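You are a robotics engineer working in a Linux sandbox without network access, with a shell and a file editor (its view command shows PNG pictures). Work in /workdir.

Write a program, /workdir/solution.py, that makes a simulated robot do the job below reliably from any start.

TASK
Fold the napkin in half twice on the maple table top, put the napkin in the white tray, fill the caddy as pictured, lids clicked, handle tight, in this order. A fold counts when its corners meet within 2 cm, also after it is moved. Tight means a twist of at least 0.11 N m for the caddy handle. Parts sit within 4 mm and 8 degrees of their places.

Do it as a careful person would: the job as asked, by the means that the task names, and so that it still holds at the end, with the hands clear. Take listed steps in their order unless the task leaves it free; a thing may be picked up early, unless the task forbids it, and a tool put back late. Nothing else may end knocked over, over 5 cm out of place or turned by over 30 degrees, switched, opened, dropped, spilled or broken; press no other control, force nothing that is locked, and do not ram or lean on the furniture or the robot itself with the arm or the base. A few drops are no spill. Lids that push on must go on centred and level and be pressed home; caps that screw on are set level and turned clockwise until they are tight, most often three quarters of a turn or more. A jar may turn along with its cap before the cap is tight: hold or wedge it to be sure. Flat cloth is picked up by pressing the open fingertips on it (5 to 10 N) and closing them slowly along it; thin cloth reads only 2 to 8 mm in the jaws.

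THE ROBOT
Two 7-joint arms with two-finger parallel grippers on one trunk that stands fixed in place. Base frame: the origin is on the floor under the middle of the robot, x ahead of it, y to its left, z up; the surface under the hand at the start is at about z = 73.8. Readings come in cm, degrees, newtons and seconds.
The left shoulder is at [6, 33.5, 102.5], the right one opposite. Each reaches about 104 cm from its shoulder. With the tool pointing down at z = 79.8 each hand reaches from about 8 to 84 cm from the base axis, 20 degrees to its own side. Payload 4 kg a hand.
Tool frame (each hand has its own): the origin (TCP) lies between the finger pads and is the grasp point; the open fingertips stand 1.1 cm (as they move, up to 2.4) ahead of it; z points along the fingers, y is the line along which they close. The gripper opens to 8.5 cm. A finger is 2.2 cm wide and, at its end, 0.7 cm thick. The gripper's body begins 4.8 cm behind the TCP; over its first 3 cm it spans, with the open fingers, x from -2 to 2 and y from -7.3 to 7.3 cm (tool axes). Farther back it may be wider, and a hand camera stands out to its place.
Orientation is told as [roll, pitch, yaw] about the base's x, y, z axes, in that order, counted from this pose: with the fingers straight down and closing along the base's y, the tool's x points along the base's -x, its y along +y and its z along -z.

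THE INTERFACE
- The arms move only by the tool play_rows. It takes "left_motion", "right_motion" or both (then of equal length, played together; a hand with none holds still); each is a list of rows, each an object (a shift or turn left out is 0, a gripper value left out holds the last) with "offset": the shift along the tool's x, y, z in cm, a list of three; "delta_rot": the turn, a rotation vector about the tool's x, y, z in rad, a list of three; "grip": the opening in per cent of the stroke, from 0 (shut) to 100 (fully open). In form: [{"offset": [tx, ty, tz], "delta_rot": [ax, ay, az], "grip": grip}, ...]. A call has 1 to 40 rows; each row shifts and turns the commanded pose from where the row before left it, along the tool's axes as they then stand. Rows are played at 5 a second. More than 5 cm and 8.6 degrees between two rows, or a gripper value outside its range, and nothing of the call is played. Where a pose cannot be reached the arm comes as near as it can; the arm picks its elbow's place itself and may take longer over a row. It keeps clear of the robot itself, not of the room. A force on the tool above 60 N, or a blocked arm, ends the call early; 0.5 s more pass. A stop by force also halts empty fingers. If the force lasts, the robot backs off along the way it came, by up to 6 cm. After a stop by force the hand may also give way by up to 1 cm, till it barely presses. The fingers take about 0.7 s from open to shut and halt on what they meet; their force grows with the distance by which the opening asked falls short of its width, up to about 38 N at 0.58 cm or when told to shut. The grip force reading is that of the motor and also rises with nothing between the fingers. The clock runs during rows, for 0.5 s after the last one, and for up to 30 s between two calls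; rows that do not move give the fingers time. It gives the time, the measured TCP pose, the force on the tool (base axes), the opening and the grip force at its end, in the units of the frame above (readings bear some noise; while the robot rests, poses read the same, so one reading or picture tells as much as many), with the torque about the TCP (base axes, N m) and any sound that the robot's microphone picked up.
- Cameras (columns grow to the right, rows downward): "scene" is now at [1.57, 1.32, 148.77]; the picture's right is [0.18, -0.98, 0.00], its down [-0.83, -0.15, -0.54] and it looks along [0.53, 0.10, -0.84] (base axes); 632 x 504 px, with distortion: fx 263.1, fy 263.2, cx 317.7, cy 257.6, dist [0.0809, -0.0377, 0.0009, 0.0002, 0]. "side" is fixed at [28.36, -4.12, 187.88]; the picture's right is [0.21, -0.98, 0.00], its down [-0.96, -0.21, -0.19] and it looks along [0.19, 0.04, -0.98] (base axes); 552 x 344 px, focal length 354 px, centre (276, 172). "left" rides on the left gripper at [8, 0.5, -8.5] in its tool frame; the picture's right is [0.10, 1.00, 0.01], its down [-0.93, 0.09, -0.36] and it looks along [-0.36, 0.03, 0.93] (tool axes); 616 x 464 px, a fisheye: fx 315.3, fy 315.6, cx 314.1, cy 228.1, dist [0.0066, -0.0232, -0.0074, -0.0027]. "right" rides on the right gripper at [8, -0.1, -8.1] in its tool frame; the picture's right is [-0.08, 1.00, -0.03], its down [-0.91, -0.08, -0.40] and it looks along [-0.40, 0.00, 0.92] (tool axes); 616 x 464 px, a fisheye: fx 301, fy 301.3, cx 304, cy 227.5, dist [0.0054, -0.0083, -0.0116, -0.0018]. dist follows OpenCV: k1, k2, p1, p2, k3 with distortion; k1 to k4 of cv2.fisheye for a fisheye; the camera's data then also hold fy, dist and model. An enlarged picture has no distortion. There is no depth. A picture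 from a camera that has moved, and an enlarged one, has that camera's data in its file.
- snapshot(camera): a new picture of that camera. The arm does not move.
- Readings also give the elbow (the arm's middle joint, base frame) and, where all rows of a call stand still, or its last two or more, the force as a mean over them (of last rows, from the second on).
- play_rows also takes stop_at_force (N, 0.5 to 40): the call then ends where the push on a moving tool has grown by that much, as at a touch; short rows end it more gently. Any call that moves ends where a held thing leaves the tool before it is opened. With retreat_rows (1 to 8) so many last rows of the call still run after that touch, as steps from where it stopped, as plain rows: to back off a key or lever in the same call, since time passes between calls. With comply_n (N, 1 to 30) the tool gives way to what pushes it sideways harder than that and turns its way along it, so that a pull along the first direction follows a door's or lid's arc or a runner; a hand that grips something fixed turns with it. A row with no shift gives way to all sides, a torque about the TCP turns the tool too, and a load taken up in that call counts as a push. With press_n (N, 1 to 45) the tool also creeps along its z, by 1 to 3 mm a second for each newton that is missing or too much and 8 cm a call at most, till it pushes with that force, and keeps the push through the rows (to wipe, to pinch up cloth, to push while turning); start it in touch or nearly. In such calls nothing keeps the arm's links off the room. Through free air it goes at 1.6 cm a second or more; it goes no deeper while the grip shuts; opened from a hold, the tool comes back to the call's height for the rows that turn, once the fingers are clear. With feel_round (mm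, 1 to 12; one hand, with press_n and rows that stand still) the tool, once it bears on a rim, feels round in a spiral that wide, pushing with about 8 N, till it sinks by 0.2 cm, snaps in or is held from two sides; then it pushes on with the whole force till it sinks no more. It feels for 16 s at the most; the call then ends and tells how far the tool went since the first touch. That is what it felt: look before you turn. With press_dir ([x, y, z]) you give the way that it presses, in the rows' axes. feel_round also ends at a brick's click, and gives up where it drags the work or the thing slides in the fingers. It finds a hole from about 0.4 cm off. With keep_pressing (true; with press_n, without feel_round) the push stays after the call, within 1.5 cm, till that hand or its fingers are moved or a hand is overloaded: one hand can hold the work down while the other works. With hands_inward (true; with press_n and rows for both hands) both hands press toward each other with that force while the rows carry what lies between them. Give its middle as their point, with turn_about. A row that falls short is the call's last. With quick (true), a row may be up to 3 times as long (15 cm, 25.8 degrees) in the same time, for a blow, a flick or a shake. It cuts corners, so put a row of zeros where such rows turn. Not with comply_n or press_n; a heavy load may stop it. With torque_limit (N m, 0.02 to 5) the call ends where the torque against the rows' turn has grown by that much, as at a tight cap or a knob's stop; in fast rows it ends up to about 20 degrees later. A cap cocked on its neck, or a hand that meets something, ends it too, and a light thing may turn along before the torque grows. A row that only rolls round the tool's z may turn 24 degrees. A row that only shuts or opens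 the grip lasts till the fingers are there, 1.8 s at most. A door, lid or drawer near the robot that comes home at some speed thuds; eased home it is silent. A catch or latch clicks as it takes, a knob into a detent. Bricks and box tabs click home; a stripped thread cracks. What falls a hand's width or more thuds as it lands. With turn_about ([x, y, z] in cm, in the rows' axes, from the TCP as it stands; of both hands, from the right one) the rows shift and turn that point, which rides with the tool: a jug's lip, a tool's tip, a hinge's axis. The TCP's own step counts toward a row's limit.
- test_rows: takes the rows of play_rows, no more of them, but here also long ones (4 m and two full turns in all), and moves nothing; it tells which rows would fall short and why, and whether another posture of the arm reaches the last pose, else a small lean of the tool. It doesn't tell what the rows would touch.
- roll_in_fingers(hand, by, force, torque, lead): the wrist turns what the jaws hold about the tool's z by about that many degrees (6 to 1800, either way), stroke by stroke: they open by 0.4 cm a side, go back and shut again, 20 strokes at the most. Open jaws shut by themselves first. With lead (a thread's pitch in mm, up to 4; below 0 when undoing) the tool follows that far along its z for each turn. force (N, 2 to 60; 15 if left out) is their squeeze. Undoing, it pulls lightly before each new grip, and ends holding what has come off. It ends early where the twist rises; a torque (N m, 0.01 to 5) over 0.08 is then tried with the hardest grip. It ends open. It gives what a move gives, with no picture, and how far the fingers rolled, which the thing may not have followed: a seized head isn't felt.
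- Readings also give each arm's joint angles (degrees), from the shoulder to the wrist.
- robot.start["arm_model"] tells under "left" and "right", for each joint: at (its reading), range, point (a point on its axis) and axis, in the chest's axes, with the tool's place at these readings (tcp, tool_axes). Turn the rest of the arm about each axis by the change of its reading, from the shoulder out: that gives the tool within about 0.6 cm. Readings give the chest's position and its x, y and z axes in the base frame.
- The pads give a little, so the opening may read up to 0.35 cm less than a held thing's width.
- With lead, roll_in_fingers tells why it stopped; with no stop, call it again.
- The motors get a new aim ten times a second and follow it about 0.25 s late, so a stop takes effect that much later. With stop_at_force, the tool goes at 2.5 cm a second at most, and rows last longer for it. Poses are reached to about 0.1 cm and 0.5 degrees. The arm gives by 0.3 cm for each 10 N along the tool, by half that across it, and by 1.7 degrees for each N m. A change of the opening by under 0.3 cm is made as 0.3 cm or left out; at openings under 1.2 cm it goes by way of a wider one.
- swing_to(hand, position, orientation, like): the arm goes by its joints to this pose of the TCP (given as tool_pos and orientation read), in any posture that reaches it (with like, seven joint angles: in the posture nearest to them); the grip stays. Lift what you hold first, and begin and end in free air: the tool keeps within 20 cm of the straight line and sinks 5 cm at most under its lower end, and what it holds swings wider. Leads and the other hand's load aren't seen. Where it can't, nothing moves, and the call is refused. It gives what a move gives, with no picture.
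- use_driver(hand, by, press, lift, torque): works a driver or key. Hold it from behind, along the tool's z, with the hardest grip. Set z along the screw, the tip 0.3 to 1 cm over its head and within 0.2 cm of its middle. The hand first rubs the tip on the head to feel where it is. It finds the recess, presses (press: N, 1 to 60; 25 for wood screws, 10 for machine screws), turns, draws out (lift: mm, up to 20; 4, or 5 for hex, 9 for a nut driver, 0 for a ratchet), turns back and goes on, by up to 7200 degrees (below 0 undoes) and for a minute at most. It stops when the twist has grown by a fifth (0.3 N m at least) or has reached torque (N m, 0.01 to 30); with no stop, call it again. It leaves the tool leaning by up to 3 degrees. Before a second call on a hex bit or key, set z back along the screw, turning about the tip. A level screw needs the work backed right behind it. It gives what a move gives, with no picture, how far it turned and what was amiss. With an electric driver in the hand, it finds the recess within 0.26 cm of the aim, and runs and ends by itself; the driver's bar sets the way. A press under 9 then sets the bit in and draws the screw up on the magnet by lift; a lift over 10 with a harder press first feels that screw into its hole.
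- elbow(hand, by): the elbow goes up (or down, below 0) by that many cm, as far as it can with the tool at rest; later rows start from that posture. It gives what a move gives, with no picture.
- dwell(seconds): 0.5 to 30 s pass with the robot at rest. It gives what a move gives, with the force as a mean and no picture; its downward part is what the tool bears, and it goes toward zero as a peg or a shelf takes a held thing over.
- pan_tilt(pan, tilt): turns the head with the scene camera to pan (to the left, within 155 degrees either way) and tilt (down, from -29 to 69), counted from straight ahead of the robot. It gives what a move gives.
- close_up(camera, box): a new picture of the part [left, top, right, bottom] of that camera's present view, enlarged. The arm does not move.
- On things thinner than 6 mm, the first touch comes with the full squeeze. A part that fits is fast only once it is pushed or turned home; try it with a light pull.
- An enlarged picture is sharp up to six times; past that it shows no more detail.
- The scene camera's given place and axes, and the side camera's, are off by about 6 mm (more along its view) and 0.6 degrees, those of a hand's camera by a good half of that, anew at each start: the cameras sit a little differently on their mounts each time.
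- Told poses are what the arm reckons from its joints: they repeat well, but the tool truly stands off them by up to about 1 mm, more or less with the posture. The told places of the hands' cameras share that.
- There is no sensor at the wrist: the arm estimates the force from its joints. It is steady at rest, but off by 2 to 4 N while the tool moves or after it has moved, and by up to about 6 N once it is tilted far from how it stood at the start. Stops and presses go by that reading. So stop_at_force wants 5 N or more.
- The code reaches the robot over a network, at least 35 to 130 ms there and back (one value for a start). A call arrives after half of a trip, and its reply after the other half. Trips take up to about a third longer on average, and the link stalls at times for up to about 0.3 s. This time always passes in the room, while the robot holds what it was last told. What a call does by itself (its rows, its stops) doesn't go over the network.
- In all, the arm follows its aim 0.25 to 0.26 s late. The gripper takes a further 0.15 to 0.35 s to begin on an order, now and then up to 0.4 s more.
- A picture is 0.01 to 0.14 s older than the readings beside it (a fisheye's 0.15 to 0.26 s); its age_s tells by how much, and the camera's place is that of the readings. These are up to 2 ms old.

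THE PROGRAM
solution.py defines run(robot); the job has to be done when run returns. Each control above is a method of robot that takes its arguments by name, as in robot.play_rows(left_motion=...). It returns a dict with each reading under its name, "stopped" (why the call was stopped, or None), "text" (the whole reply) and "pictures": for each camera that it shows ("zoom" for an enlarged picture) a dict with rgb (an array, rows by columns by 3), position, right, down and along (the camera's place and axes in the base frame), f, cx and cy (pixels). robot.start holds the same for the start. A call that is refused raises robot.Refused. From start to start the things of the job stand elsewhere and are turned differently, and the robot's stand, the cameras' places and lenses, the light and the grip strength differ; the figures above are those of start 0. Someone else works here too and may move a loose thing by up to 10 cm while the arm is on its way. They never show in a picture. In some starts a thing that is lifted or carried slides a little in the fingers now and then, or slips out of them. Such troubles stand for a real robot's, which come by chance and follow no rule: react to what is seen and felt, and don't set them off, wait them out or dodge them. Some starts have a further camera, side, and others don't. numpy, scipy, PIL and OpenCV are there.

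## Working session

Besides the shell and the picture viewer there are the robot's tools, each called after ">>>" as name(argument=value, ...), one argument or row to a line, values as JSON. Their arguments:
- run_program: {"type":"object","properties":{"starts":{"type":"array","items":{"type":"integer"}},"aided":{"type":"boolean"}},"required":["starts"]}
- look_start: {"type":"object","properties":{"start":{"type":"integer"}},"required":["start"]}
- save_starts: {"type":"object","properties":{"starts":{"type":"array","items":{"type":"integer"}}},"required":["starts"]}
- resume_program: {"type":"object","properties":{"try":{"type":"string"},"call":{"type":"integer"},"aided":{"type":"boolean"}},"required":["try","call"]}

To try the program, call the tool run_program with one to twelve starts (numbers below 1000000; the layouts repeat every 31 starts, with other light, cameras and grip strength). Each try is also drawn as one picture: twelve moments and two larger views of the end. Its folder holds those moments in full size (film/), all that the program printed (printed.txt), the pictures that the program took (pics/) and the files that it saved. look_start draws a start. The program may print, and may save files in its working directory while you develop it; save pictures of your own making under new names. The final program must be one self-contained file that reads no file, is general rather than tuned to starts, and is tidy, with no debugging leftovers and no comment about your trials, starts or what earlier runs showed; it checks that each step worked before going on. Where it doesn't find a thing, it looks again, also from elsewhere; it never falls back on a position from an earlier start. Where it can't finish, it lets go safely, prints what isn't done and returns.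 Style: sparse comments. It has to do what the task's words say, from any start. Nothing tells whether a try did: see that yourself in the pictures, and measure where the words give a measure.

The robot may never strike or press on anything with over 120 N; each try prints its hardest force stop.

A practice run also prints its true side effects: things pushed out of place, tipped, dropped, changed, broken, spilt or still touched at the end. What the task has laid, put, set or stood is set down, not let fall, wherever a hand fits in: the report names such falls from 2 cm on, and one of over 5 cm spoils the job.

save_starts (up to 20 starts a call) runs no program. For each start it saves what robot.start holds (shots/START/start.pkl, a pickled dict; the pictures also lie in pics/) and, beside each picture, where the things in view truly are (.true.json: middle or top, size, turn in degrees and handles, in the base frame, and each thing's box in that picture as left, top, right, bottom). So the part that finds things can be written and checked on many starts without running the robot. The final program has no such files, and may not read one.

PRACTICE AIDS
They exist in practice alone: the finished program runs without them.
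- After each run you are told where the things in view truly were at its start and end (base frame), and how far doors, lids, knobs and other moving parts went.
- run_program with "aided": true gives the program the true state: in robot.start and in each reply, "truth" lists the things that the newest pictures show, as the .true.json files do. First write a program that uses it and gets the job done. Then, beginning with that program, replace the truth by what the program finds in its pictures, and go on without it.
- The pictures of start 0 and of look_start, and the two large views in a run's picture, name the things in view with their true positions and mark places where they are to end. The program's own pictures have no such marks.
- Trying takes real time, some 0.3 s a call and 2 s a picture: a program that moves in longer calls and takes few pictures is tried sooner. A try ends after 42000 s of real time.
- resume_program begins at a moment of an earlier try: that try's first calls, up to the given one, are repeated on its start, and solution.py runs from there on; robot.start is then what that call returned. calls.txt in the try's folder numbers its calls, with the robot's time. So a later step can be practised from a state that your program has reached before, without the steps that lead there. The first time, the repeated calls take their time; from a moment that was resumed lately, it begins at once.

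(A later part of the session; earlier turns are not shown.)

```bash
cd /workdir && sed -n 710,990p src/i_napkin.py; cat src/j_main.py
```

```text
                break
            log('take', round(cost), plan.pinches[arm][2:], 'proper' * (hold.side == arm.side))  # DEV
            if holder and not self.misses:
                draper.carry(dict(xy=draper.station.xy + 2.5 * unit(plan.pinches[arm].xy - draper.station.xy)))
            try:
                draper.pinch(plan, hold.inward + 90 * arm.side)
                self.merits[arm] = 50 * (hold.side == arm.side)
                return True
            except Missed:
                self.misses.append(plan.pinches[arm].xy)
                self.glance() if holder else self.look()
        return False

    def take_hem(self):
        """Pinch two neighbouring corners at once, where they lie free. A slanting pinch lets a hand lean out farther."""
        corners, options = self.site.cloth.near_corners(), []
        for slants in itertools.product((0, 15, 30), repeat=2) if corners else ():
            pinches = [self.corner_hold(*place).pinch._replace(force=15 + 2 * self.hems_taken)
                       for place in zip(corners, (1, 0), slants)]
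            if self.is_free(np.array([pinch.xy for pinch in pinches])).all():
                options += [(plan.cost + 2 * sum(slants), plan) for plan in (self.plan(*pinches), self.plan(*pinches[::-1]))]
        _, plan = min(options, key=lambda option: option[0], default=(0, None))
        if plan and plan.cost < 140:
            with contextlib.suppress(Missed):
                self.draper.pinch(plan)
        return bool(self.draper.held)

    def draw_in(self, side, depth, height):
        """Pull the napkin along the lane until all of it, or a corner for the free hand, is on the table."""
        table, held = self.site.table, self.draper.held
        for _ in range(7):
            self.glance()
            tail = table.local(self.site.cloth.spots)[:, 0].min()
            if tail > 0.8 or len(held) == 1 and self.holds(next(iter(held)).other)[0].worth > 80:
                break
            depth += (2 if len(held) == 2 else 3.5) - tail
            depth, height = min(depth, 31), height + max(0, depth - 31) / 0.7
            self.draper.carry(dict(xy=table.spot(depth, side), height=height), speed=1.5)

    def trail(self, first, last):
        """Let the napkin hang from one hand and draw it over the table's edge along the lane."""
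        table, lane = self.site.table, self.lane()
        channel = table.spot(0, lane + first)[0] - STAND_FRONT
        self.draper.hang(lane + first, 44, -np.clip(channel - 2, 4, 8))
        self.draper.carry(dict(height=34), dict(xy=table.spot(4, lane + first), height=24),
                          dict(xy=table.spot(14, lane + (first + last) / 2), height=14),
                          dict(xy=table.spot(30, lane + last), height=9, pitch=-10))
        self.draw_in(lane + last, 30, 9)

    def drape(self, widest, depth):
        """Let the napkin hang taut between both hands and lay it out along the lane, unless it is bunched up."""
        draper, lane = self.draper, self.lane()
        draper.hang(lane - 14 + np.clip(draper.station.span, 20, 28) / 2, 33, 8)
        draper.stretch(widest)
        if draper.station.span < 21:
            draper.let_go([min(draper.held, key=self.merits.get)])
            return
        if draper.station.span < WHOLE_HEM:
            draper.carry(dict(xy=self.site.table.spot(3, lane), height=41, span=draper.station.span - 0.3))
            draper.shake()
        excess = max(0, draper.station.span - NAPKIN)
        depth, height = depth - 0.3 * excess, 4.5 + 0.8 * excess
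        draper.carry(dict(xy=self.site.table.spot(-5, lane)))
        draper.drag_in(lane, depth, height)
        self.draw_in(lane, depth, height)

    def shift_aside(self):
        """Lay the napkin out lengthwise, off the parts that it hides or crowds."""
        site, table, lane = self.site, self.site.table, self.lane()
        avoid = np.vstack([self.hidden] + [site.parts[name].xy for name in self.strays(self.claims)] * 100)

        def covers(sides):
            start, end = table.spot(4, lane + sides[0]), table.spot(33, lane + sides[1])
            return np.sum(np.abs((avoid - start) @ perp(unit(end - start))) < 9)

        if self.take_corner():
            self.trail(*min(itertools.product((0, -9, 9), (11, 0, -10)), key=covers))
            self.draper.lay_down()

    def open_hem(self):
        """The near corners of the draped napkin; none if an edge is turned over, which shortens the hem."""
        cloth = self.site.cloth
        pair = cloth.near_corners() if len(self.draper.held) == 2 and cloth.area > 0.6 * NAPKIN ** 2 else ()
        return pair if pair and norm(pair[0].xy - pair[1].xy) > WHOLE_HEM else ()

    def free_one_hand(self):
        """Keep the better hold, or the one that leaves the other hand a good one."""
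        draper = self.draper
        weaker = min(draper.held, key=lambda arm: self.holds(arm.other)[0].worth + self.merits[arm])
        if draper.station.span > NAPKIN:
            draper.carry(dict(span=NAPKIN + 2, height=draper.station.height - 0.4 * (draper.station.span - NAPKIN)))
        draper.let_go([weaker])

    def hand_over(self):
        """Pass the napkin from hand to hand while it lies doubled; once it lies singly, that would only twist it."""
        draper = self.draper
        for _ in range(6):
            if len(draper.held) == 2:
                self.free_one_hand()
            if not self.take_corner():
                break
            self.folds = 0
            if len(draper.held) == 2:
                with contextlib.suppress(Slipped):
                    self.drape(41, 25)
            if len(draper.held) == 1:
                self.trail(*next(iter(draper.held)).side * np.array([-4, 7]))
            if not draper.held or self.site.cloth.area > 0.56 * NAPKIN ** 2 and 0 < draper.station.span < 34:
                break
            self.merits = {arm: merit - 20 for arm, merit in self.merits.items()}

    def free_length(self):
        """How much cloth lies between the hands and the near hem; None unless both hold it squarely by their corners.

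        A side hem that runs over the caddy cannot be judged.
        """
        site, station = self.site, self.draper.station
        lengths = np.array([(station.xy - corner.xy) @ site.table.inward for corner, arm in zip(self.open_hem(), site.bot.arms)
                            if site.room_at(np.linspace(corner.xy, arm.tip[:2], 20), ['napkin', 'tray']).min() > 0] or [FREE_LENGTH])
        log('lengths', lengths, 'span %.1f' % station.span, 'side', np.array([(c.xy - station.xy) @ site.table.leftward for c in self.open_hem()]))  # DEV
        return lengths.mean() if station.span > WHOLE_HEM and np.abs(lengths - FREE_LENGTH).max() < 0.8 else None

    def place_for(self, kind, draper, surcharge=lambda place: 0):
        """Where along the table's edge a hand best takes overhanging corners; only the left one can tow to the tray."""
        table, lane, bot = self.site.table, self.lane(), self.site.bot
        choices = itertools.product(bot.arms, range(6, 29, 2)) if kind is Turner else itertools.product([bot.left], range(-16, 29, 2))
        places = [kind(draper, arm, table.spot(-kind.OVERHANG, lane + arm.side * side), table.yaw + arm.side * kind.SKEW)
                  for arm, side in choices]
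        costs = [place.cost() + surcharge(place) + 0.3 * abs(table.local(place.corner)[1] - lane) for place in places]
        log('place', kind.__name__, places[np.argmin(costs)].arm.name, round(table.local(places[np.argmin(costs)].corner)[1]), round(min(costs)))  # DEV
        return places[np.argmin(costs)]

    def packet(self):
        """The folded napkin, if its corners meet. Plies that do not meet make it too large or break its checks."""
        packet = self.site.cloth.packet(self.site.table.yaw)
        excess = np.array([packet.length - NAPKIN / max(1, self.folds), packet.depth - NAPKIN / 2])
        if self.folds == 2 and self.site.in_tray(self.site.cloth.spots.mean(0), -4.):
            is_neat = np.abs(excess).max() < 3 and packet.area > 0.2 * NAPKIN ** 2
        else:
            droop = 1.5 * (self.site.table.local(packet.hem)[:, 0].max() < -1)
            is_neat = (np.all(excess > (-1.2, -1.2 - droop)) and excess.max() < 1.7 and excess.sum() < 2
                       and packet.flatness > 0.4 and packet.area > 0.92 * packet.length * packet.depth)
        return packet if self.folds and is_neat else None

    def fold_once(self, length):
        """Draw half of the napkin in and carry its hem back, so that both hems hang over the table's edge alike."""
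        draper, table = self.draper, self.site.table
        self.place = self.place_for(Turner, draper)
        side = table.local(self.place.corner + NAPKIN / 2 * self.place.frame[0])[1]
        draper.hang(side, 33)
        draper.drag_in(side, length - 4.6)
        self.glance()
        corners(self.site, 'half')  # DEV
        depths, sides = table.local(self.site.cloth.spots).T
        sides = np.clip(sides[np.abs(depths - 3) < 2] - side, -17, 17)
        side += np.clip((sides.min(initial=0) + sides.max(initial=0)) / 2, -1, 1)
        draper.carry(*(dict(xy=table.spot(inward, side), height=height, pitch=-10) for inward, height in BACK_ARCH), speed=1.5)
        corners(self.site, 'down')  # DEV
        draper.drop_hem()
        self.folds = 1
        corners(self.site, 'opened')  # DEV
        self.slide_strip(np.array([table.spot(-5.2, side + end * NAPKIN / 2) for end in (1, -1)]))

    def slide_strip(self, hem):
        """Bring the once folded napkin to where one end overhangs, pressing nearer to the end that has farther to go."""
        table, side = self.site.table, self.place.arm.side
        corner, far = hem[::side]
        yaw = heading(hem[0] - hem[1]) - 90
        spin = wrap(table.yaw + side * Turner.SKEW - yaw)
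        amiss = np.array([0, NAPKIN * way(Turner.SKEW)[1]]) - Turner.OVERHANG - table.local(hem[::side])[:, 0]
        offset = (far - corner) * (1 + abs(amiss[1]) / np.abs(amiss).sum()) / 3 + 9 * way(yaw)
        along = (self.place.corner - corner) @ table.leftward
        goal = corner + spun((amiss[0] + 0.15 * np.sign(amiss[0]), along * (abs(along) > 1.5)), table.yaw) + spun(offset, spin)
        self.draper.slide(corner + offset, yaw + 90, [(goal, spin)])

    def fold_again(self, strip):
        """A deep strip has one short ply, which must overhang too; a shallow one has a hem that hangs out of sight."""
        self.place = self.place or self.place_for(Turner, self.draper)
        table, arm = self.site.table, self.place.arm
        hem = strip.hem + np.interp(strip.depth - NAPKIN / 2, [-3, 0, 0.5, 1.1], [-3, 0, 0, 0.5]) * way(strip.yaw)
        askew = wrap(strip.yaw - table.yaw) - arm.side * Turner.SKEW
        inward, along = table.local(hem[::arm.side][0]) - table.local(self.place.corner)
        if -0.45 < inward < 0.35 and abs(along) < 2.5 and abs(askew) < 3:
            self.place, (corner, target) = None, strip.hem[::arm.side]
            Turner(self.draper, arm, corner, strip.yaw).turn_over(target)
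            self.folds, self.corners_toward = 2, strip.yaw - 135 * arm.side
        else:
            self.slide_strip(hem)

    def into_tray(self, square):
        """Slide the napkin's corners over the table's edge, turned so that they lie on the left, and tow it from there."""
        site, table = self.site, self.site.table
        middle = square.hem.mean(0) + 8.2 * way(square.yaw)
        toward = self.corners_toward + wrap(square.yaw + 45 - self.corners_toward, 90)
        spin = wrap(table.yaw + Tower.SKEW + 135 - toward)
        place = self.place_for(Tower, self.draper)
        here = Tower(self.draper, place.arm, square.hem[0], square.yaw)
        if site.in_tray(middle, -4.):
            self.draper.slide(middle, square.yaw, [(site.tray.xy, wrap(site.tray.yaw - square.yaw, 90))])
        elif site.in_tray(middle, 4.):
            self.folds = 0
        elif abs(spin) < 10 and abs((here.corner - place.corner) @ table.inward) < 0.5 and here.cost() < place.cost() + 25:
            here.tow()
        else:
            halfway = [(table.spot(10, self.lane()), spin / 2)] * int(abs(spin) > 45)
            goal = place.corner + (square.length / 2, 8.2) @ place.frame
            self.draper.slide(middle, square.yaw, [*halfway, (goal, spin)])
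            self.corners_toward = toward + spin

    def look(self):
        site = self.site
        if self.folds:
            site.park()
            site.look_at_tray()
            site.look_at_cloth(site.table.spot(12, self.lane()), 32)
            site.look_at_cloth(site.cloth.spots.mean(0), 17)
        else:
            site.survey()
        self.hidden = self.hidden[site.cloth.read(site.cloth.mask, self.hidden) > 0.5]
        snapshot(self.site); p = self.site.cloth.packet(self.site.table.yaw)  # DEV
        log('packet', self.site.table.local(p.hem).round(1).tolist(), np.round(p[2:], 2)) if self.folds else 0  # DEV
        corner_zoom(site) if self.folds == 2 else 0  # DEV

    def glance(self):
        self.site.look_at_cloth(self.site.table.spot(17, self.lane()))
        snapshot(self.site)  # DEV

    def start_over(self):
        if not self.clear_lane():
            self.shift_aside()
        elif not self.folds and self.hems_taken < 3 and self.take_hem():
            self.hems_taken += 1
            self.drape(NAPKIN, 29.8)
            if not self.open_hem():
                self.hems_taken += 1
            elif length := self.free_length():
                self.fold_once(length)
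        else:
            self.hems_taken = 0
            self.hand_over()
        self.put_down()

    def is_hanging(self):
        station = self.draper.station
        return bool(self.draper.held) and (station.height > 20 or self.site.table.local(station.xy)[0] < 15)

    def put_down(self):
        """Lay down what is still held; where it hangs, draw it onto the table first."""
        draper = self.draper
        for attempt in range(3):
            with contextlib.suppress(Trouble):
                if self.is_hanging() and (attempt or draper.stuck or len(draper.held) == 2):
                    draper.unwind(self.lane())
                if self.is_hanging():
                    self.trail(0, 0)
        draper.stuck = None
        if draper.held:
            draper.lay_down()

    def is_done(self):
        return bool(self.folds == 2 and self.packet()) and self.site.in_tray(self.site.cloth.spots, 0.).mean() > 0.97

    def fold_away(self):
        """Take the napkin on step by step, each time from how it is seen to lie."""
        stages = []
        for _ in range(60):
            stages.append(self.folds)
            packet = self.packet() if stages[-10:] != [self.folds] * 10 else None
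            try:
                if packet:
                    (self.fold_again if self.folds == 1 else self.into_tray)(packet)
                else:
                    self.start_over()
            except Trouble as trouble:
                print(f'{trouble}; looking again')
                self.put_down()
            self.look()
            if self.is_done():
                return
            if SPY.over(): break  # DEV
        raise Trouble('the napkin does not lie folded in the tray')


def give_up(site):
    """Bring down whatever the hands still hold, and let go of it."""
    for arm in site.bot.arms:
        with contextlib.suppress(Trouble):
            if arm.gap > 0.08 and arm.reading('gripper_force') > 10:
                arm.move(at(arm.pos, min(arm.pos[2], site.level(2.5))), speed=0.5, stop_at_force=6)
                arm.grip(arm.gap + 1.5)
                arm.move(arm.within_reach(arm.pos + 8 * UP, arm.axes), speed=2)


def run(robot):
    site = Site(Bot(robot))
    to_do = ['fold the napkin twice and put it in the tray', 'fill the caddy']
    try:
        site.explore()
        site.feel_table()
        site.calibrate()
        picker = Picker(site)
        Folder(picker).fold_away()
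        del to_do[0]
        Assembly(picker).build()
        print('The napkin lies folded in the tray and the caddy is filled.')
    except Exception as trouble:
        print(f'Stopped: {trouble}. Not done: {"; ".join(to_do)}.')
        give_up(site)
    with contextlib.suppress(Trouble):
        site.park()
```

```bash
cd /workdir && cat dev/devlib.py | head -150; cat dev/l.sh; ls tries 2>/dev/null | tail -3; ls | head -50
```

```text
# ---- dev helpers ----
import time, pickle, os, re
_LOG = open('log.txt', 'w', buffering=1)
np.set_printoptions(precision=2, suppress=True, linewidth=200)
def log(*a): _LOG.write(' '.join(map(str,a))+'\n')
def print(*a): log('PRINT',SPY.n,*a)
class Spy:
    def __init__(s, robot):
        s._r = robot; s.Refused = robot.Refused; s.n = 0; s.t0 = time.time(); s.truth = {}
        s.resumed = None
        s.start = robot.start
        if 'arm_model' not in robot.start or robot.start.get('time_s', 1) > 0:
            k = int(re.search(r'start(\d+)', os.getcwd()).group(1))
            s.start = pickle.load(open(f'/workdir/dev/starts/{k}.pkl', 'rb')); s.resumed = robot.start
        else:
            k = int(re.search(r'start(\d+)', os.getcwd()).group(1))
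            pickle.dump(dict(robot.start), open(f'/workdir/dev/starts/{k}.pkl', 'wb'))
        s.k = k; s.begin = s.now = robot.start.get('time_s', 0)
        for t in (s.start.get('truth') or []) + (robot.start.get('truth') or []): s.truth[t['name']] = t
    def over(s): return s.now > s.begin + P.get('cap', 600)
    def __getattr__(s, name):
        def f(**kw):
            t = time.time(); s.n += 1
            try: o = getattr(s._r, name)(**kw)
            except s.Refused as e:
                log(f'  #{s.n} {name} REFUSED {e}'); raise
            if s.resumed is not None and not s.begin: s.begin = o.get('time_s', 0)
            s.now = o.get('time_s', s.now)
            for th in o.get('truth') or []: s.truth[th['name']] = th
            hs = [h for h in ('left', 'right') if h + '_motion' in kw or kw.get('hand') == h]
            ex = ' '.join(f"{h[0].upper()} {o[h+'_tool_pos']} {o[h+'_orientation']} F{o[h+'_force']} g{o[h+'_finger_gap']} j{[round(x) for x in o[h+'_joint angles']]}" for h in hs if h + '_tool_pos' in o)
            opt = {k: v for k, v in kw.items() if 'motion' not in k and k not in ('hand', 'position', 'orientation', 'like')}
            log(f"  #{s.n} {name} {opt or ''} r{time.time()-t:.1f} t{o.get('time_s','')} {ex} {(o.get('stopped') or '')[:150]}")
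            return o
        return f
def dev_bot(robot):
    global SPY
    SPY = Spy(robot); bot = Bot(SPY)
    if SPY.resumed is not None:
        bot.state.update(SPY.resumed)
        if 'left_tool_pos' not in SPY.resumed: bot.wait(0.5)
        bot.look('scene')
    return bot
def nap(tag=''):
    n = SPY.truth.get('napkin')
    if n: log('NAP', tag, n['own_corners'], 'open', n['lies_open'], 'top', n['top_z'], {k: v for k, v in n.items() if k not in ('own_corners', 'lies_open', 'top_z', 'box', 'name', 'corners')})
    return n and np.array(n['own_corners'])

FS=[]
_fi=Folder.__init__
def _finit(s,p): _fi(s,p); FS[:]=[s]
Folder.__init__=_finit
def checkpoint(site,tag):
    """state for resume_program"""
    b=site.bot; plain=lambda s:s and tuple(s)
    d=dict(errors=b.errors,whites=b.whites,wood=b.wood,table=dict(site.table.__dict__),caddy=plain(site.caddy),tray=plain(site.tray),parts={n:tuple(p) for n,p in site.parts.items()},
           fitted=site.fitted,ahead=site.ahead,arm=site.arm.name,heap=site.heap,n=SPY.n,F=[(f.folds,f.place and (f.place.arm.name,f.place.corner,f.place.yaw+90*f.place.arm.side),f.corners_toward) for f in FS])
    pickle.dump(d,open(f'state_{tag}.pkl','wb'))
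def restore(site,path):
    d=pickle.load(open(path,'rb')); b=site.bot
    b.errors,b.whites,b.wood=d['errors'],d['whites'],d['wood']; site.table=Table.__new__(Table); site.table.__dict__.update(d['table'])
    site.caddy,site.tray=Sighting(*d['caddy']),Sighting(*d['tray']); site.parts={n:Sighting(*p) for n,p in d['parts'].items()}
    site.fitted,site.ahead,site.arm,site.heap=d['fitted'],d['ahead'],getattr(b,d['arm']),d['heap']; SPY.n+=d['n']
def check(site):
    T=SPY.truth
    nm=lambda n:'caddy handle' if n[1]=='wooden' else n[1]+(' sprinkle shaker' if n[0].endswith('shaker') else ' shaker lid')
    if T: log('CHECK z %.2f'%(site.table.z-T['maple table top']['top'][2]),len(site.parts),np.array([norm(p.xy-T[nm(n)]['centre'][:2]) for n,p in site.parts.items() if nm(n) in T]))
def guarded(f):
    def run(robot):
        try: f(dev_bot(robot))
        except Exception:
            import traceback; log(traceback.format_exc())
    return run
SHOTS=[0]
def snapshot(site):
    """table-aligned top view with mask outline and corners"""
    tb,c=site.table,site.cloth; k=0.14
    S,Tt=np.meshgrid(np.arange(42,-4,-k),np.arange(80,20,-k),indexing='ij')
    xy=tb.corner+S[...,None]*tb.inward+Tt[...,None]*tb.leftward
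    im=c.view.sample(np.dstack([xy,np.full(S.shape,tb.z+.2)])).copy()
    m=c.read(c.mask,xy)>0.5; im[m&~ndimage.binary_erosion(m)]=(0,255,0)
    px=lambda p:tuple(int(v) for v in ((np.array([42,80])-tb.local(p))/k)[::-1])
    for q in c.corners: cv2.circle(im,px(q.xy),7,(255,0,0),1)
    n=SPY.truth.get('napkin')
    if n:
        cs=np.array(n['own_corners'])
        for i,p in enumerate(cs): cv2.putText(im,str(i),px(p),0,0.45,(255,255,0),1)
        D=np.linalg.norm(cs[:,None]-cs,axis=2)
        log('NAP',SHOTS[0],'call',SPY.n,n['lies_open'],*((' '.join('%.1f,%.1f,%.1f'%(*tb.local(p),p[2]-tb.z) for p in cs),'near',np.sort(D,1)[:,1].round(1),'spread %.1f'%D.max()) if np.sort(D,1)[:,1].max()<6 else ()))
    cv2.imwrite(f'pics/9{SHOTS[0]:02d}.png',im[:,:,::-1]); checkpoint(site,SHOTS[0]); dump(site,SHOTS[0]); SHOTS[0]+=1
def dump(site,tag):
    d=dict(site.cloth.view.__dict__); d['rgb']=cv2.imencode('.jpg',d['rgb'],[cv2.IMWRITE_JPEG_QUALITY,98,cv2.IMWRITE_JPEG_SAMPLING_FACTOR,cv2.IMWRITE_JPEG_SAMPLING_FACTOR_444])[1]
    pickle.dump((d,SPY.truth.get('napkin')),open(f'view_{tag}.pkl','wb'))
def resumed(bot,run,tag):
    site=Site(bot); restore(site,f'/workdir/runs/{run}/state_{tag}.pkl'); site.survey(); SHOTS[0]=10*(tag//10+1)
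    F=Folder(Picker(site))
    for f in pickle.load(open(f'/workdir/runs/{run}/state_{tag}.pkl','rb')).get('F',[]):
        F.folds,F.corners_toward=f[0],f[2]; F.place=f[1] and Turner(F.draper,getattr(bot,f[1][0]),*f[1][1:])
    return site,F
def hanging(site,tag='HANG',arms=None):
    if not SPY.truth: return
    b=site.bot; tb=site.table; m=np.mean([a.tip for a in arms or b.arms],0); keep(b.zoom('scene',m-7*UP,16))
    log(tag,' '.join('%.1f,%.1f,%.1f'%(*(tb.local(p)-tb.local(m)),p[2]-m[2]) for p in np.array(SPY.truth['napkin']['own_corners'])))

import json
P={}
def params(**d):
    q=json.load(open('/workdir/dev/queue.json')); P.update(d)
    if q: P.update(q[0]); log('PARAMS',q[0]); json.dump(q[1:],open('/workdir/dev/queue.json','w'))
KEPT=[0]
def keep(view,flip=False):
    cv2.imwrite(f'pics/k{KEPT[0]:02d}.png',view.rgb[::-1,::-1,::-1] if flip else view.rgb[:,:,::-1]); KEPT[0]+=1
def lag(site):
    if not P.get('lag'): return
    b=site.bot; b.wait(0.5); c=np.array(SPY.truth['napkin']['own_corners']); log(' lag',np.linalg.norm(c-b.right.tip,axis=1).round(1),b.left.gap,b.right.gap)
def lag2(site,tag=''):
    b=site.bot; b.wait(0.5); c=site.table.local(np.array(SPY.truth['napkin']['own_corners']))
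    log(' ',tag,'len %.1f lag %.1f %.1f across %.1f %.1f s %.1f %.1f mid %.1f'%(c[0,1]-c[1,1],c[3,1]-c[0,1],c[1,1]-c[2,1],c[3,0]-c[0,0],c[2,0]-c[1,0],c[0,0],c[1,0],c[:,1].mean()-site.table.local(b.right.tip)[1]),b.left.gap,b.right.gap)
def ridge(site):
    if SPY.truth: keep(site.bot.zoom('scene',(site.bot.left.tip+site.bot.right.tip)/2,14))
def corners(site,tag=''):
    if not SPY.truth: return
    site.bot.look('scene'); tb=site.table
    log(' ',tag,' '.join('%.1f,%.1f,%.1f'%(*tb.local(p),p[2]-tb.z) for p in np.array(SPY.truth['napkin']['own_corners'])),'g',site.bot.left.gap,site.bot.right.gap,'call',SPY.n)
def verdict(site):
    if not SPY.truth: return
    site.park(); site.bot.look('scene'); T=SPY.truth; c=T['sprinkle caddy']; z=T['maple table top']['top'][2]; c0=[t for t in SPY.start['truth'] if t['name']=='sprinkle caddy'][0]
    f=lambda n,xy:'%.2f/%.1f'%(norm(np.array(T[n]['centre'][:2])-xy),T[n]['centre'][2]-z) if n in T else '?'
    yaw=site.caddy.yaw+wrap(c['yaw']-site.caddy.yaw,90); w=lambda k:np.array(c['centre'][:2])+spun(WELLS[k],yaw)
    log('END caddy %.1f %d'%(norm(np.subtract(c['centre'],c0['centre'])),wrap(c['yaw']-c0['yaw'])),'H',f('caddy handle',c['centre'][:2]),'S',*[f(k+' sprinkle shaker',w(k)) for k in WELLS],'L',*[f(k+' shaker lid',w(k)) for k in WELLS])
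def corner_zoom(site):
    return
    if not SPY.truth: return
    c=np.array(SPY.truth['napkin']['own_corners']); v=site.bot.zoom('scene',c.mean(0),5); keep(v)
    d=dict(v.__dict__); d['rgb']=cv2.imencode('.png',d['rgb'])[1]; pickle.dump((d,c),open(f'corner_{SHOTS[0]-1}.pkl','wb'))
def in_hand(site,arm):
    if not SPY.truth: return
    c=np.array(SPY.truth['napkin']['own_corners']); y,l=yaw_and_lean(arm.axes)
    if norm(c.mean(0)-arm.tip)<5: log('  inhand',' '.join('%.1f,%.1f,%.1f'%tuple(p) for p in (c-arm.tip)@arm.axes),'spread %.1f'%np.linalg.norm(c[:,None]-c,axis=2).max(),'yaw %d lean %d h %.1f g %.2f'%(y,norm(l),arm.tip[2]-site.table.z,arm.gap))
#!/bin/bash
# l.sh run from to : log lines without pictures
cd /workdir; d=${1:-$(ls runs | tail -1)}; [ "$d" = . ] && d=$(ls runs | tail -1)
awk -v a=${2:-0} -v b=${3:-99999} '/^  #/{n=substr($1,2)+0} n>=a&&n<=b' runs/$d/log.txt | grep -v -E "snapshot|close_up" | sed -E 's/play_rows //; s/ r[0-9.]+ / /; s/, /,/g; s/^ +//' | cut -c1-${4:-230}
__pycache__
dev
pics
runs
shots
solution.py
src
src_v10
src_v11
src_v12
src_v13
src_v14
src_v15
src_v6
src_v7
src_v8
src_v9
start0
```

```bash
cd /workdir && grep -v '^  #' runs/139_start22/log.txt | cut -c1-170 | head -70; dev/l.sh 139_start22 0 9999 400 | grep -n -B6 -A2 "^carried" | cut -c1-330 | head -60
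```

```text
calib [-0.09 -0.08  0.03  0.39  0.17 -0.38 -0.   -0.16  0.26  0.08 -0.03  0.47] rms 0.18078600895331526 [12, 10, 7, 11, 7]
CHECK z 0.03 9 [0.16 0.1  0.16 0.08 0.06 0.18 0.16 0.09 0.15]
NAP 0 call 23 0.19
place Turner right 31 67
place Tower left 53 248
lane 44.52912188728145
strays {'purple lid': 0, 'yellow lid': 0}
strays {'yellow lid': 0}
take -6 (5.4, 14, False) 
pinched 0 [('left', [24.8, 54.5], 0.47)]
NAP 1 call 53 0.18
take 74 (4.7, 14, True) proper
pinched 149 [('right', [12.0, 45.5], 3.85)]
NAP 2 call 63 0.18
take 98 (4.7, 17, True) proper
pinched 88 [('right', [11.9, 46.6], 1.35)]
stretched 14.6 -> 41.1 pull -0.4 1
carried [('left', 19.1, 11), ('right', 16.5, 31)]
PRINT 76 the arms cannot carry the napkin that way; looking again
NAP 3 call 86 0.2
NAP 4 call 100 0.23
take -17 (5.6, 14, False) 
pinched 0 [('left', [13.5, 41.3], 0.21)]
NAP 5 call 108 0.41
NAP 6 call 110 0.34
NAP 7 call 112 0.26
take 88 (5.4, 14, False) 
pinched 82 [('right', [8.3, 52.3], 0.47)]
stretched 25.1 -> 40.2 pull 5.9 1
NAP 8 call 126 0.21
take -53 (4.7, 14, True) proper
pinched 0 [('left', [19.7, 46.7], 0.47)]
stretched 18.8 -> 23.2 pull 0.9 1
NAP 9 call 145 0.38
take 67 (4.7, 14, True) 
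pinched 70 [('right', [9.5, 45.1], 0.16)]
carried [('left', 0.1, 1), ('right', 1.7, 1)]
stretched 13.6 -> 24.1 pull 2.9 1
carried [('left', 19.8, 7), ('right', 17.8, 36)]
PRINT 163 the arms cannot carry the napkin that way; looking again
NAP 10 call 175 0.21
NAP 11 call 189 0.22
take -21 (5.4, 14, False) 
pinched 1 [('left', [20.3, 51.6], 0.29)]
NAP 12 call 197 0.34
NAP 13 call 199 0.24
take 68 (5.4, 14, False) 
pinched 63 [('right', [7.8, 44.0], 0.29)]
stretched 24.0 -> 40.4 pull 4.2 1
NAP 14 call 214 0.2
take -67 (4.7, 14, True) proper
pinched 0 [('left', [18.4, 48.0], 0.29)]
stretched 20.2 -> 26.4 pull 2.0 1
NAP 15 call 233 0.36
take 179 (5.4, 14, False) 
PRINT 244 the right hand does not reach its place; looking again
NAP 16 call 259 0.42
NAPKIN FAILED the napkin does not lie folded in the tray
69-#72 {'stop_at_force': 5} t190.7 L [20.6,58.55,110.52] [18.1,17.3,-175.5] F[0.2,-1.1,-3.6] g0.39 j[-112,8,-35,94,-17,92,77] 
70-#73 {'stop_at_force': 5} t193.1 L [18.69,60.39,110.58] [18.1,17.3,-175.5] F[-1.2,0.5,-2.4] g0.39 j[-113,10,-34,92,-15,94,79] 
71-stretched 14.6 -> 41.1 pull -0.4 1
72-#74  t195.1 L [17.27,43.95,110.35] [-0.2,0.1,-178.5] F[0.0,-1.3,-3.4] g0.39 j[-114,-31,-30,112,-15,96,84] R [46.78,15.5,110.39] [4.7,-6.9,14.9] F[-0.4,1.4,-0.9] g1.69 j[45,43,-16,34,12,96,141] 
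73-#75  t197.9 L [17.71,44.66,88.55] [16.2,-15.5,178.9] F[-0.5,-0.1,-2.4] g0.39 j[-175,-31,-106,130,-22,65,85] R [47.05,15.55,88.61] [0.0,0.1,15.0] F[-1.0,-1.4,-0.7] g1.69 j[44,53,-13,53,11,75,140] 
74-#76  t201.2 L [23.82,50.61,88.68] [13.5,-13.4,180.0] F[0.2,-0.4,-2.5] g0.39 j[-176,-56,-88,118,-41,86,106] R [53.44,22.52,88.81] [4.6,-8.1,15.1] F[0.7,0.2,-0.1] g1.69 j[46,62,-12,35,12,75,142] 
75:carried [('left',19.1,11),('right',16.5,31)]
76-PRINT 76 the arms cannot carry the napkin that way; looking again
77-#77  t202.6 R [53.45,22.53,88.86] [4.6,-8.1,15.1] F[0.7,0.4,-0.5] g4.76 j[46,62,-12,35,12,75,142] 
--
152-#151  t407.3 R [41.32,40.25,85.28] [0.2,24.8,-148.3] F[-0.3,-0.1,-0.7] g4.68 j[67,71,-14,26,31,66,-46] 
153-#152  t408.3 R [40.98,40.18,82.36] [-0.3,25.3,-148.0] F[-0.4,1.4,-0.7] g4.68 j[67,71,-13,32,31,60,-49] 
154-#153  t409.9 R [40.96,40.3,76.92] [0.1,24.9,-147.9] F[-1.4,2.3,1.5] g4.68 j[67,75,-12,32,32,56,-50] 
155-#154 {'press_n': 14} t414.8 R [41.16,42.66,76.58] [0.3,25.4,-148.4] F[3.2,-6.9,14.1] g0.16 j[70,83,-12,14,30,65,-46] 
156-pinched 70 [('right',[9.5,45.1],0.16)]
157-#155  t417.1 L [45.07,57.71,84.33] [29.9,-0.1,136.7] F[1.2,-0.4,-2.3] g0.31 j[-52,60,-36,65,19,91,62] R [40.44,42.51,78.48] [-8.5,31.2,-150.4] F[-0.2,1.3,0.6] g0.16 j[67,69,-9,46,33,39,-58] 
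158:carried [('left',0.1,1),('right',1.7,1)]
159-#156  t422.3 L [38.28,41.91,110.23] [-0.2,25.1,136.1] F[-0.6,-0.8,-1.0] g0.31 j[-121,-5,-74,102,-31,80,96] R [49.01,30.53,110.02] [1.6,36.6,-86.2] F[-0.1,1.1,-0.1] g0.16 j[34,54,-52,32,22,72,34] 
160-#157 {'stop_at_force': 5} t430.7 L [30.46,49.46,110.23] [-0.1,25.3,136.2] F[0.9,-1.9,-0.6] g0.31 j[-122,0,-60,102,-25,86,109] stopped in row 39 (left hand): the force on the tool changed by as much as was asked; the commanded pose now lies on the row's line,as far along as t
--
162-#158  t431.4 L [30.56,49.39,110.29] [-0.1,25.3,136.1] F[1.0,-2.8,-0.1] g0.31 j[-122,-1,-60,102,-25,86,109] 
163-#159  t433.1 L [28.92,43.89,117.37] [-0.2,4.8,136.1] F[1.7,-2.1,-1.0] g0.31 j[-119,-22,-52,90,-23,105,108] R [45.66,26.51,117.13] [15.8,24.0,-88.4] F[-2.1,3.5,-0.2] g0.16 j[45,43,-40,32,33,82,22] 
164-#160 {'quick': True} t437.7 L [28.94,43.97,117.32] [0.0,4.8,136.1] F[1.4,-2.3,-1.8] g0.31 j[-118,-22,-53,90,-22,104,106] R [45.61,26.53,117.1] [15.9,23.6,-88.3] F[-3.6,3.6,0.2] g0.16 j[46,43,-40,32,33,82,22] 
165-#161  t439.1 L [23.33,38.07,117.39] [-0.2,4.8,136.1] F[0.0,-1.0,-2.2] g0.31 j[-107,-31,-32,98,-22,111,115] R [40.44,20.98,117.26] [8.4,17.2,-91.3] F[-1.6,3.3,-0.4] g0.16 j[43,39,-42,37,28,91,19] 
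166-#162  t442.9 L [24.1,38.82,81.13] [26.4,4.8,138.3] F[0.9,-1.6,-2.0] g0.31 j[-175,-47,-117,130,-44,67,135] R [40.63,21.58,81.33] [-3.8,2.7,-93.2] F[-1.4,2.8,-0.8] g0.16 j[41,63,-38,55,31,70,15] 
167-#163  t445.6 L [31.3,46.44,81.64] [23.1,4.8,138.2] F[1.0,-2.5,-3.2] g0.31 j[-175,-61,-103,114,-51,86,140] R [48.21,29.25,81.92] [2.6,11.0,-92.3] F[-1.1,2.5,-0.2] g0.16 j[46,71,-36,34,33,70,22] 
168:carried [('left',19.8,7),('right',17.8,36)]
169-PRINT 163 the arms cannot carry the napkin that way; looking again
170-#164  t447.0 R [48.25,29.22,81.88] [2.6,11.0,-92.3] F[0.4,1.6,-0.8] g3.17 j[46,71,-36,34,33,70,22] 
```

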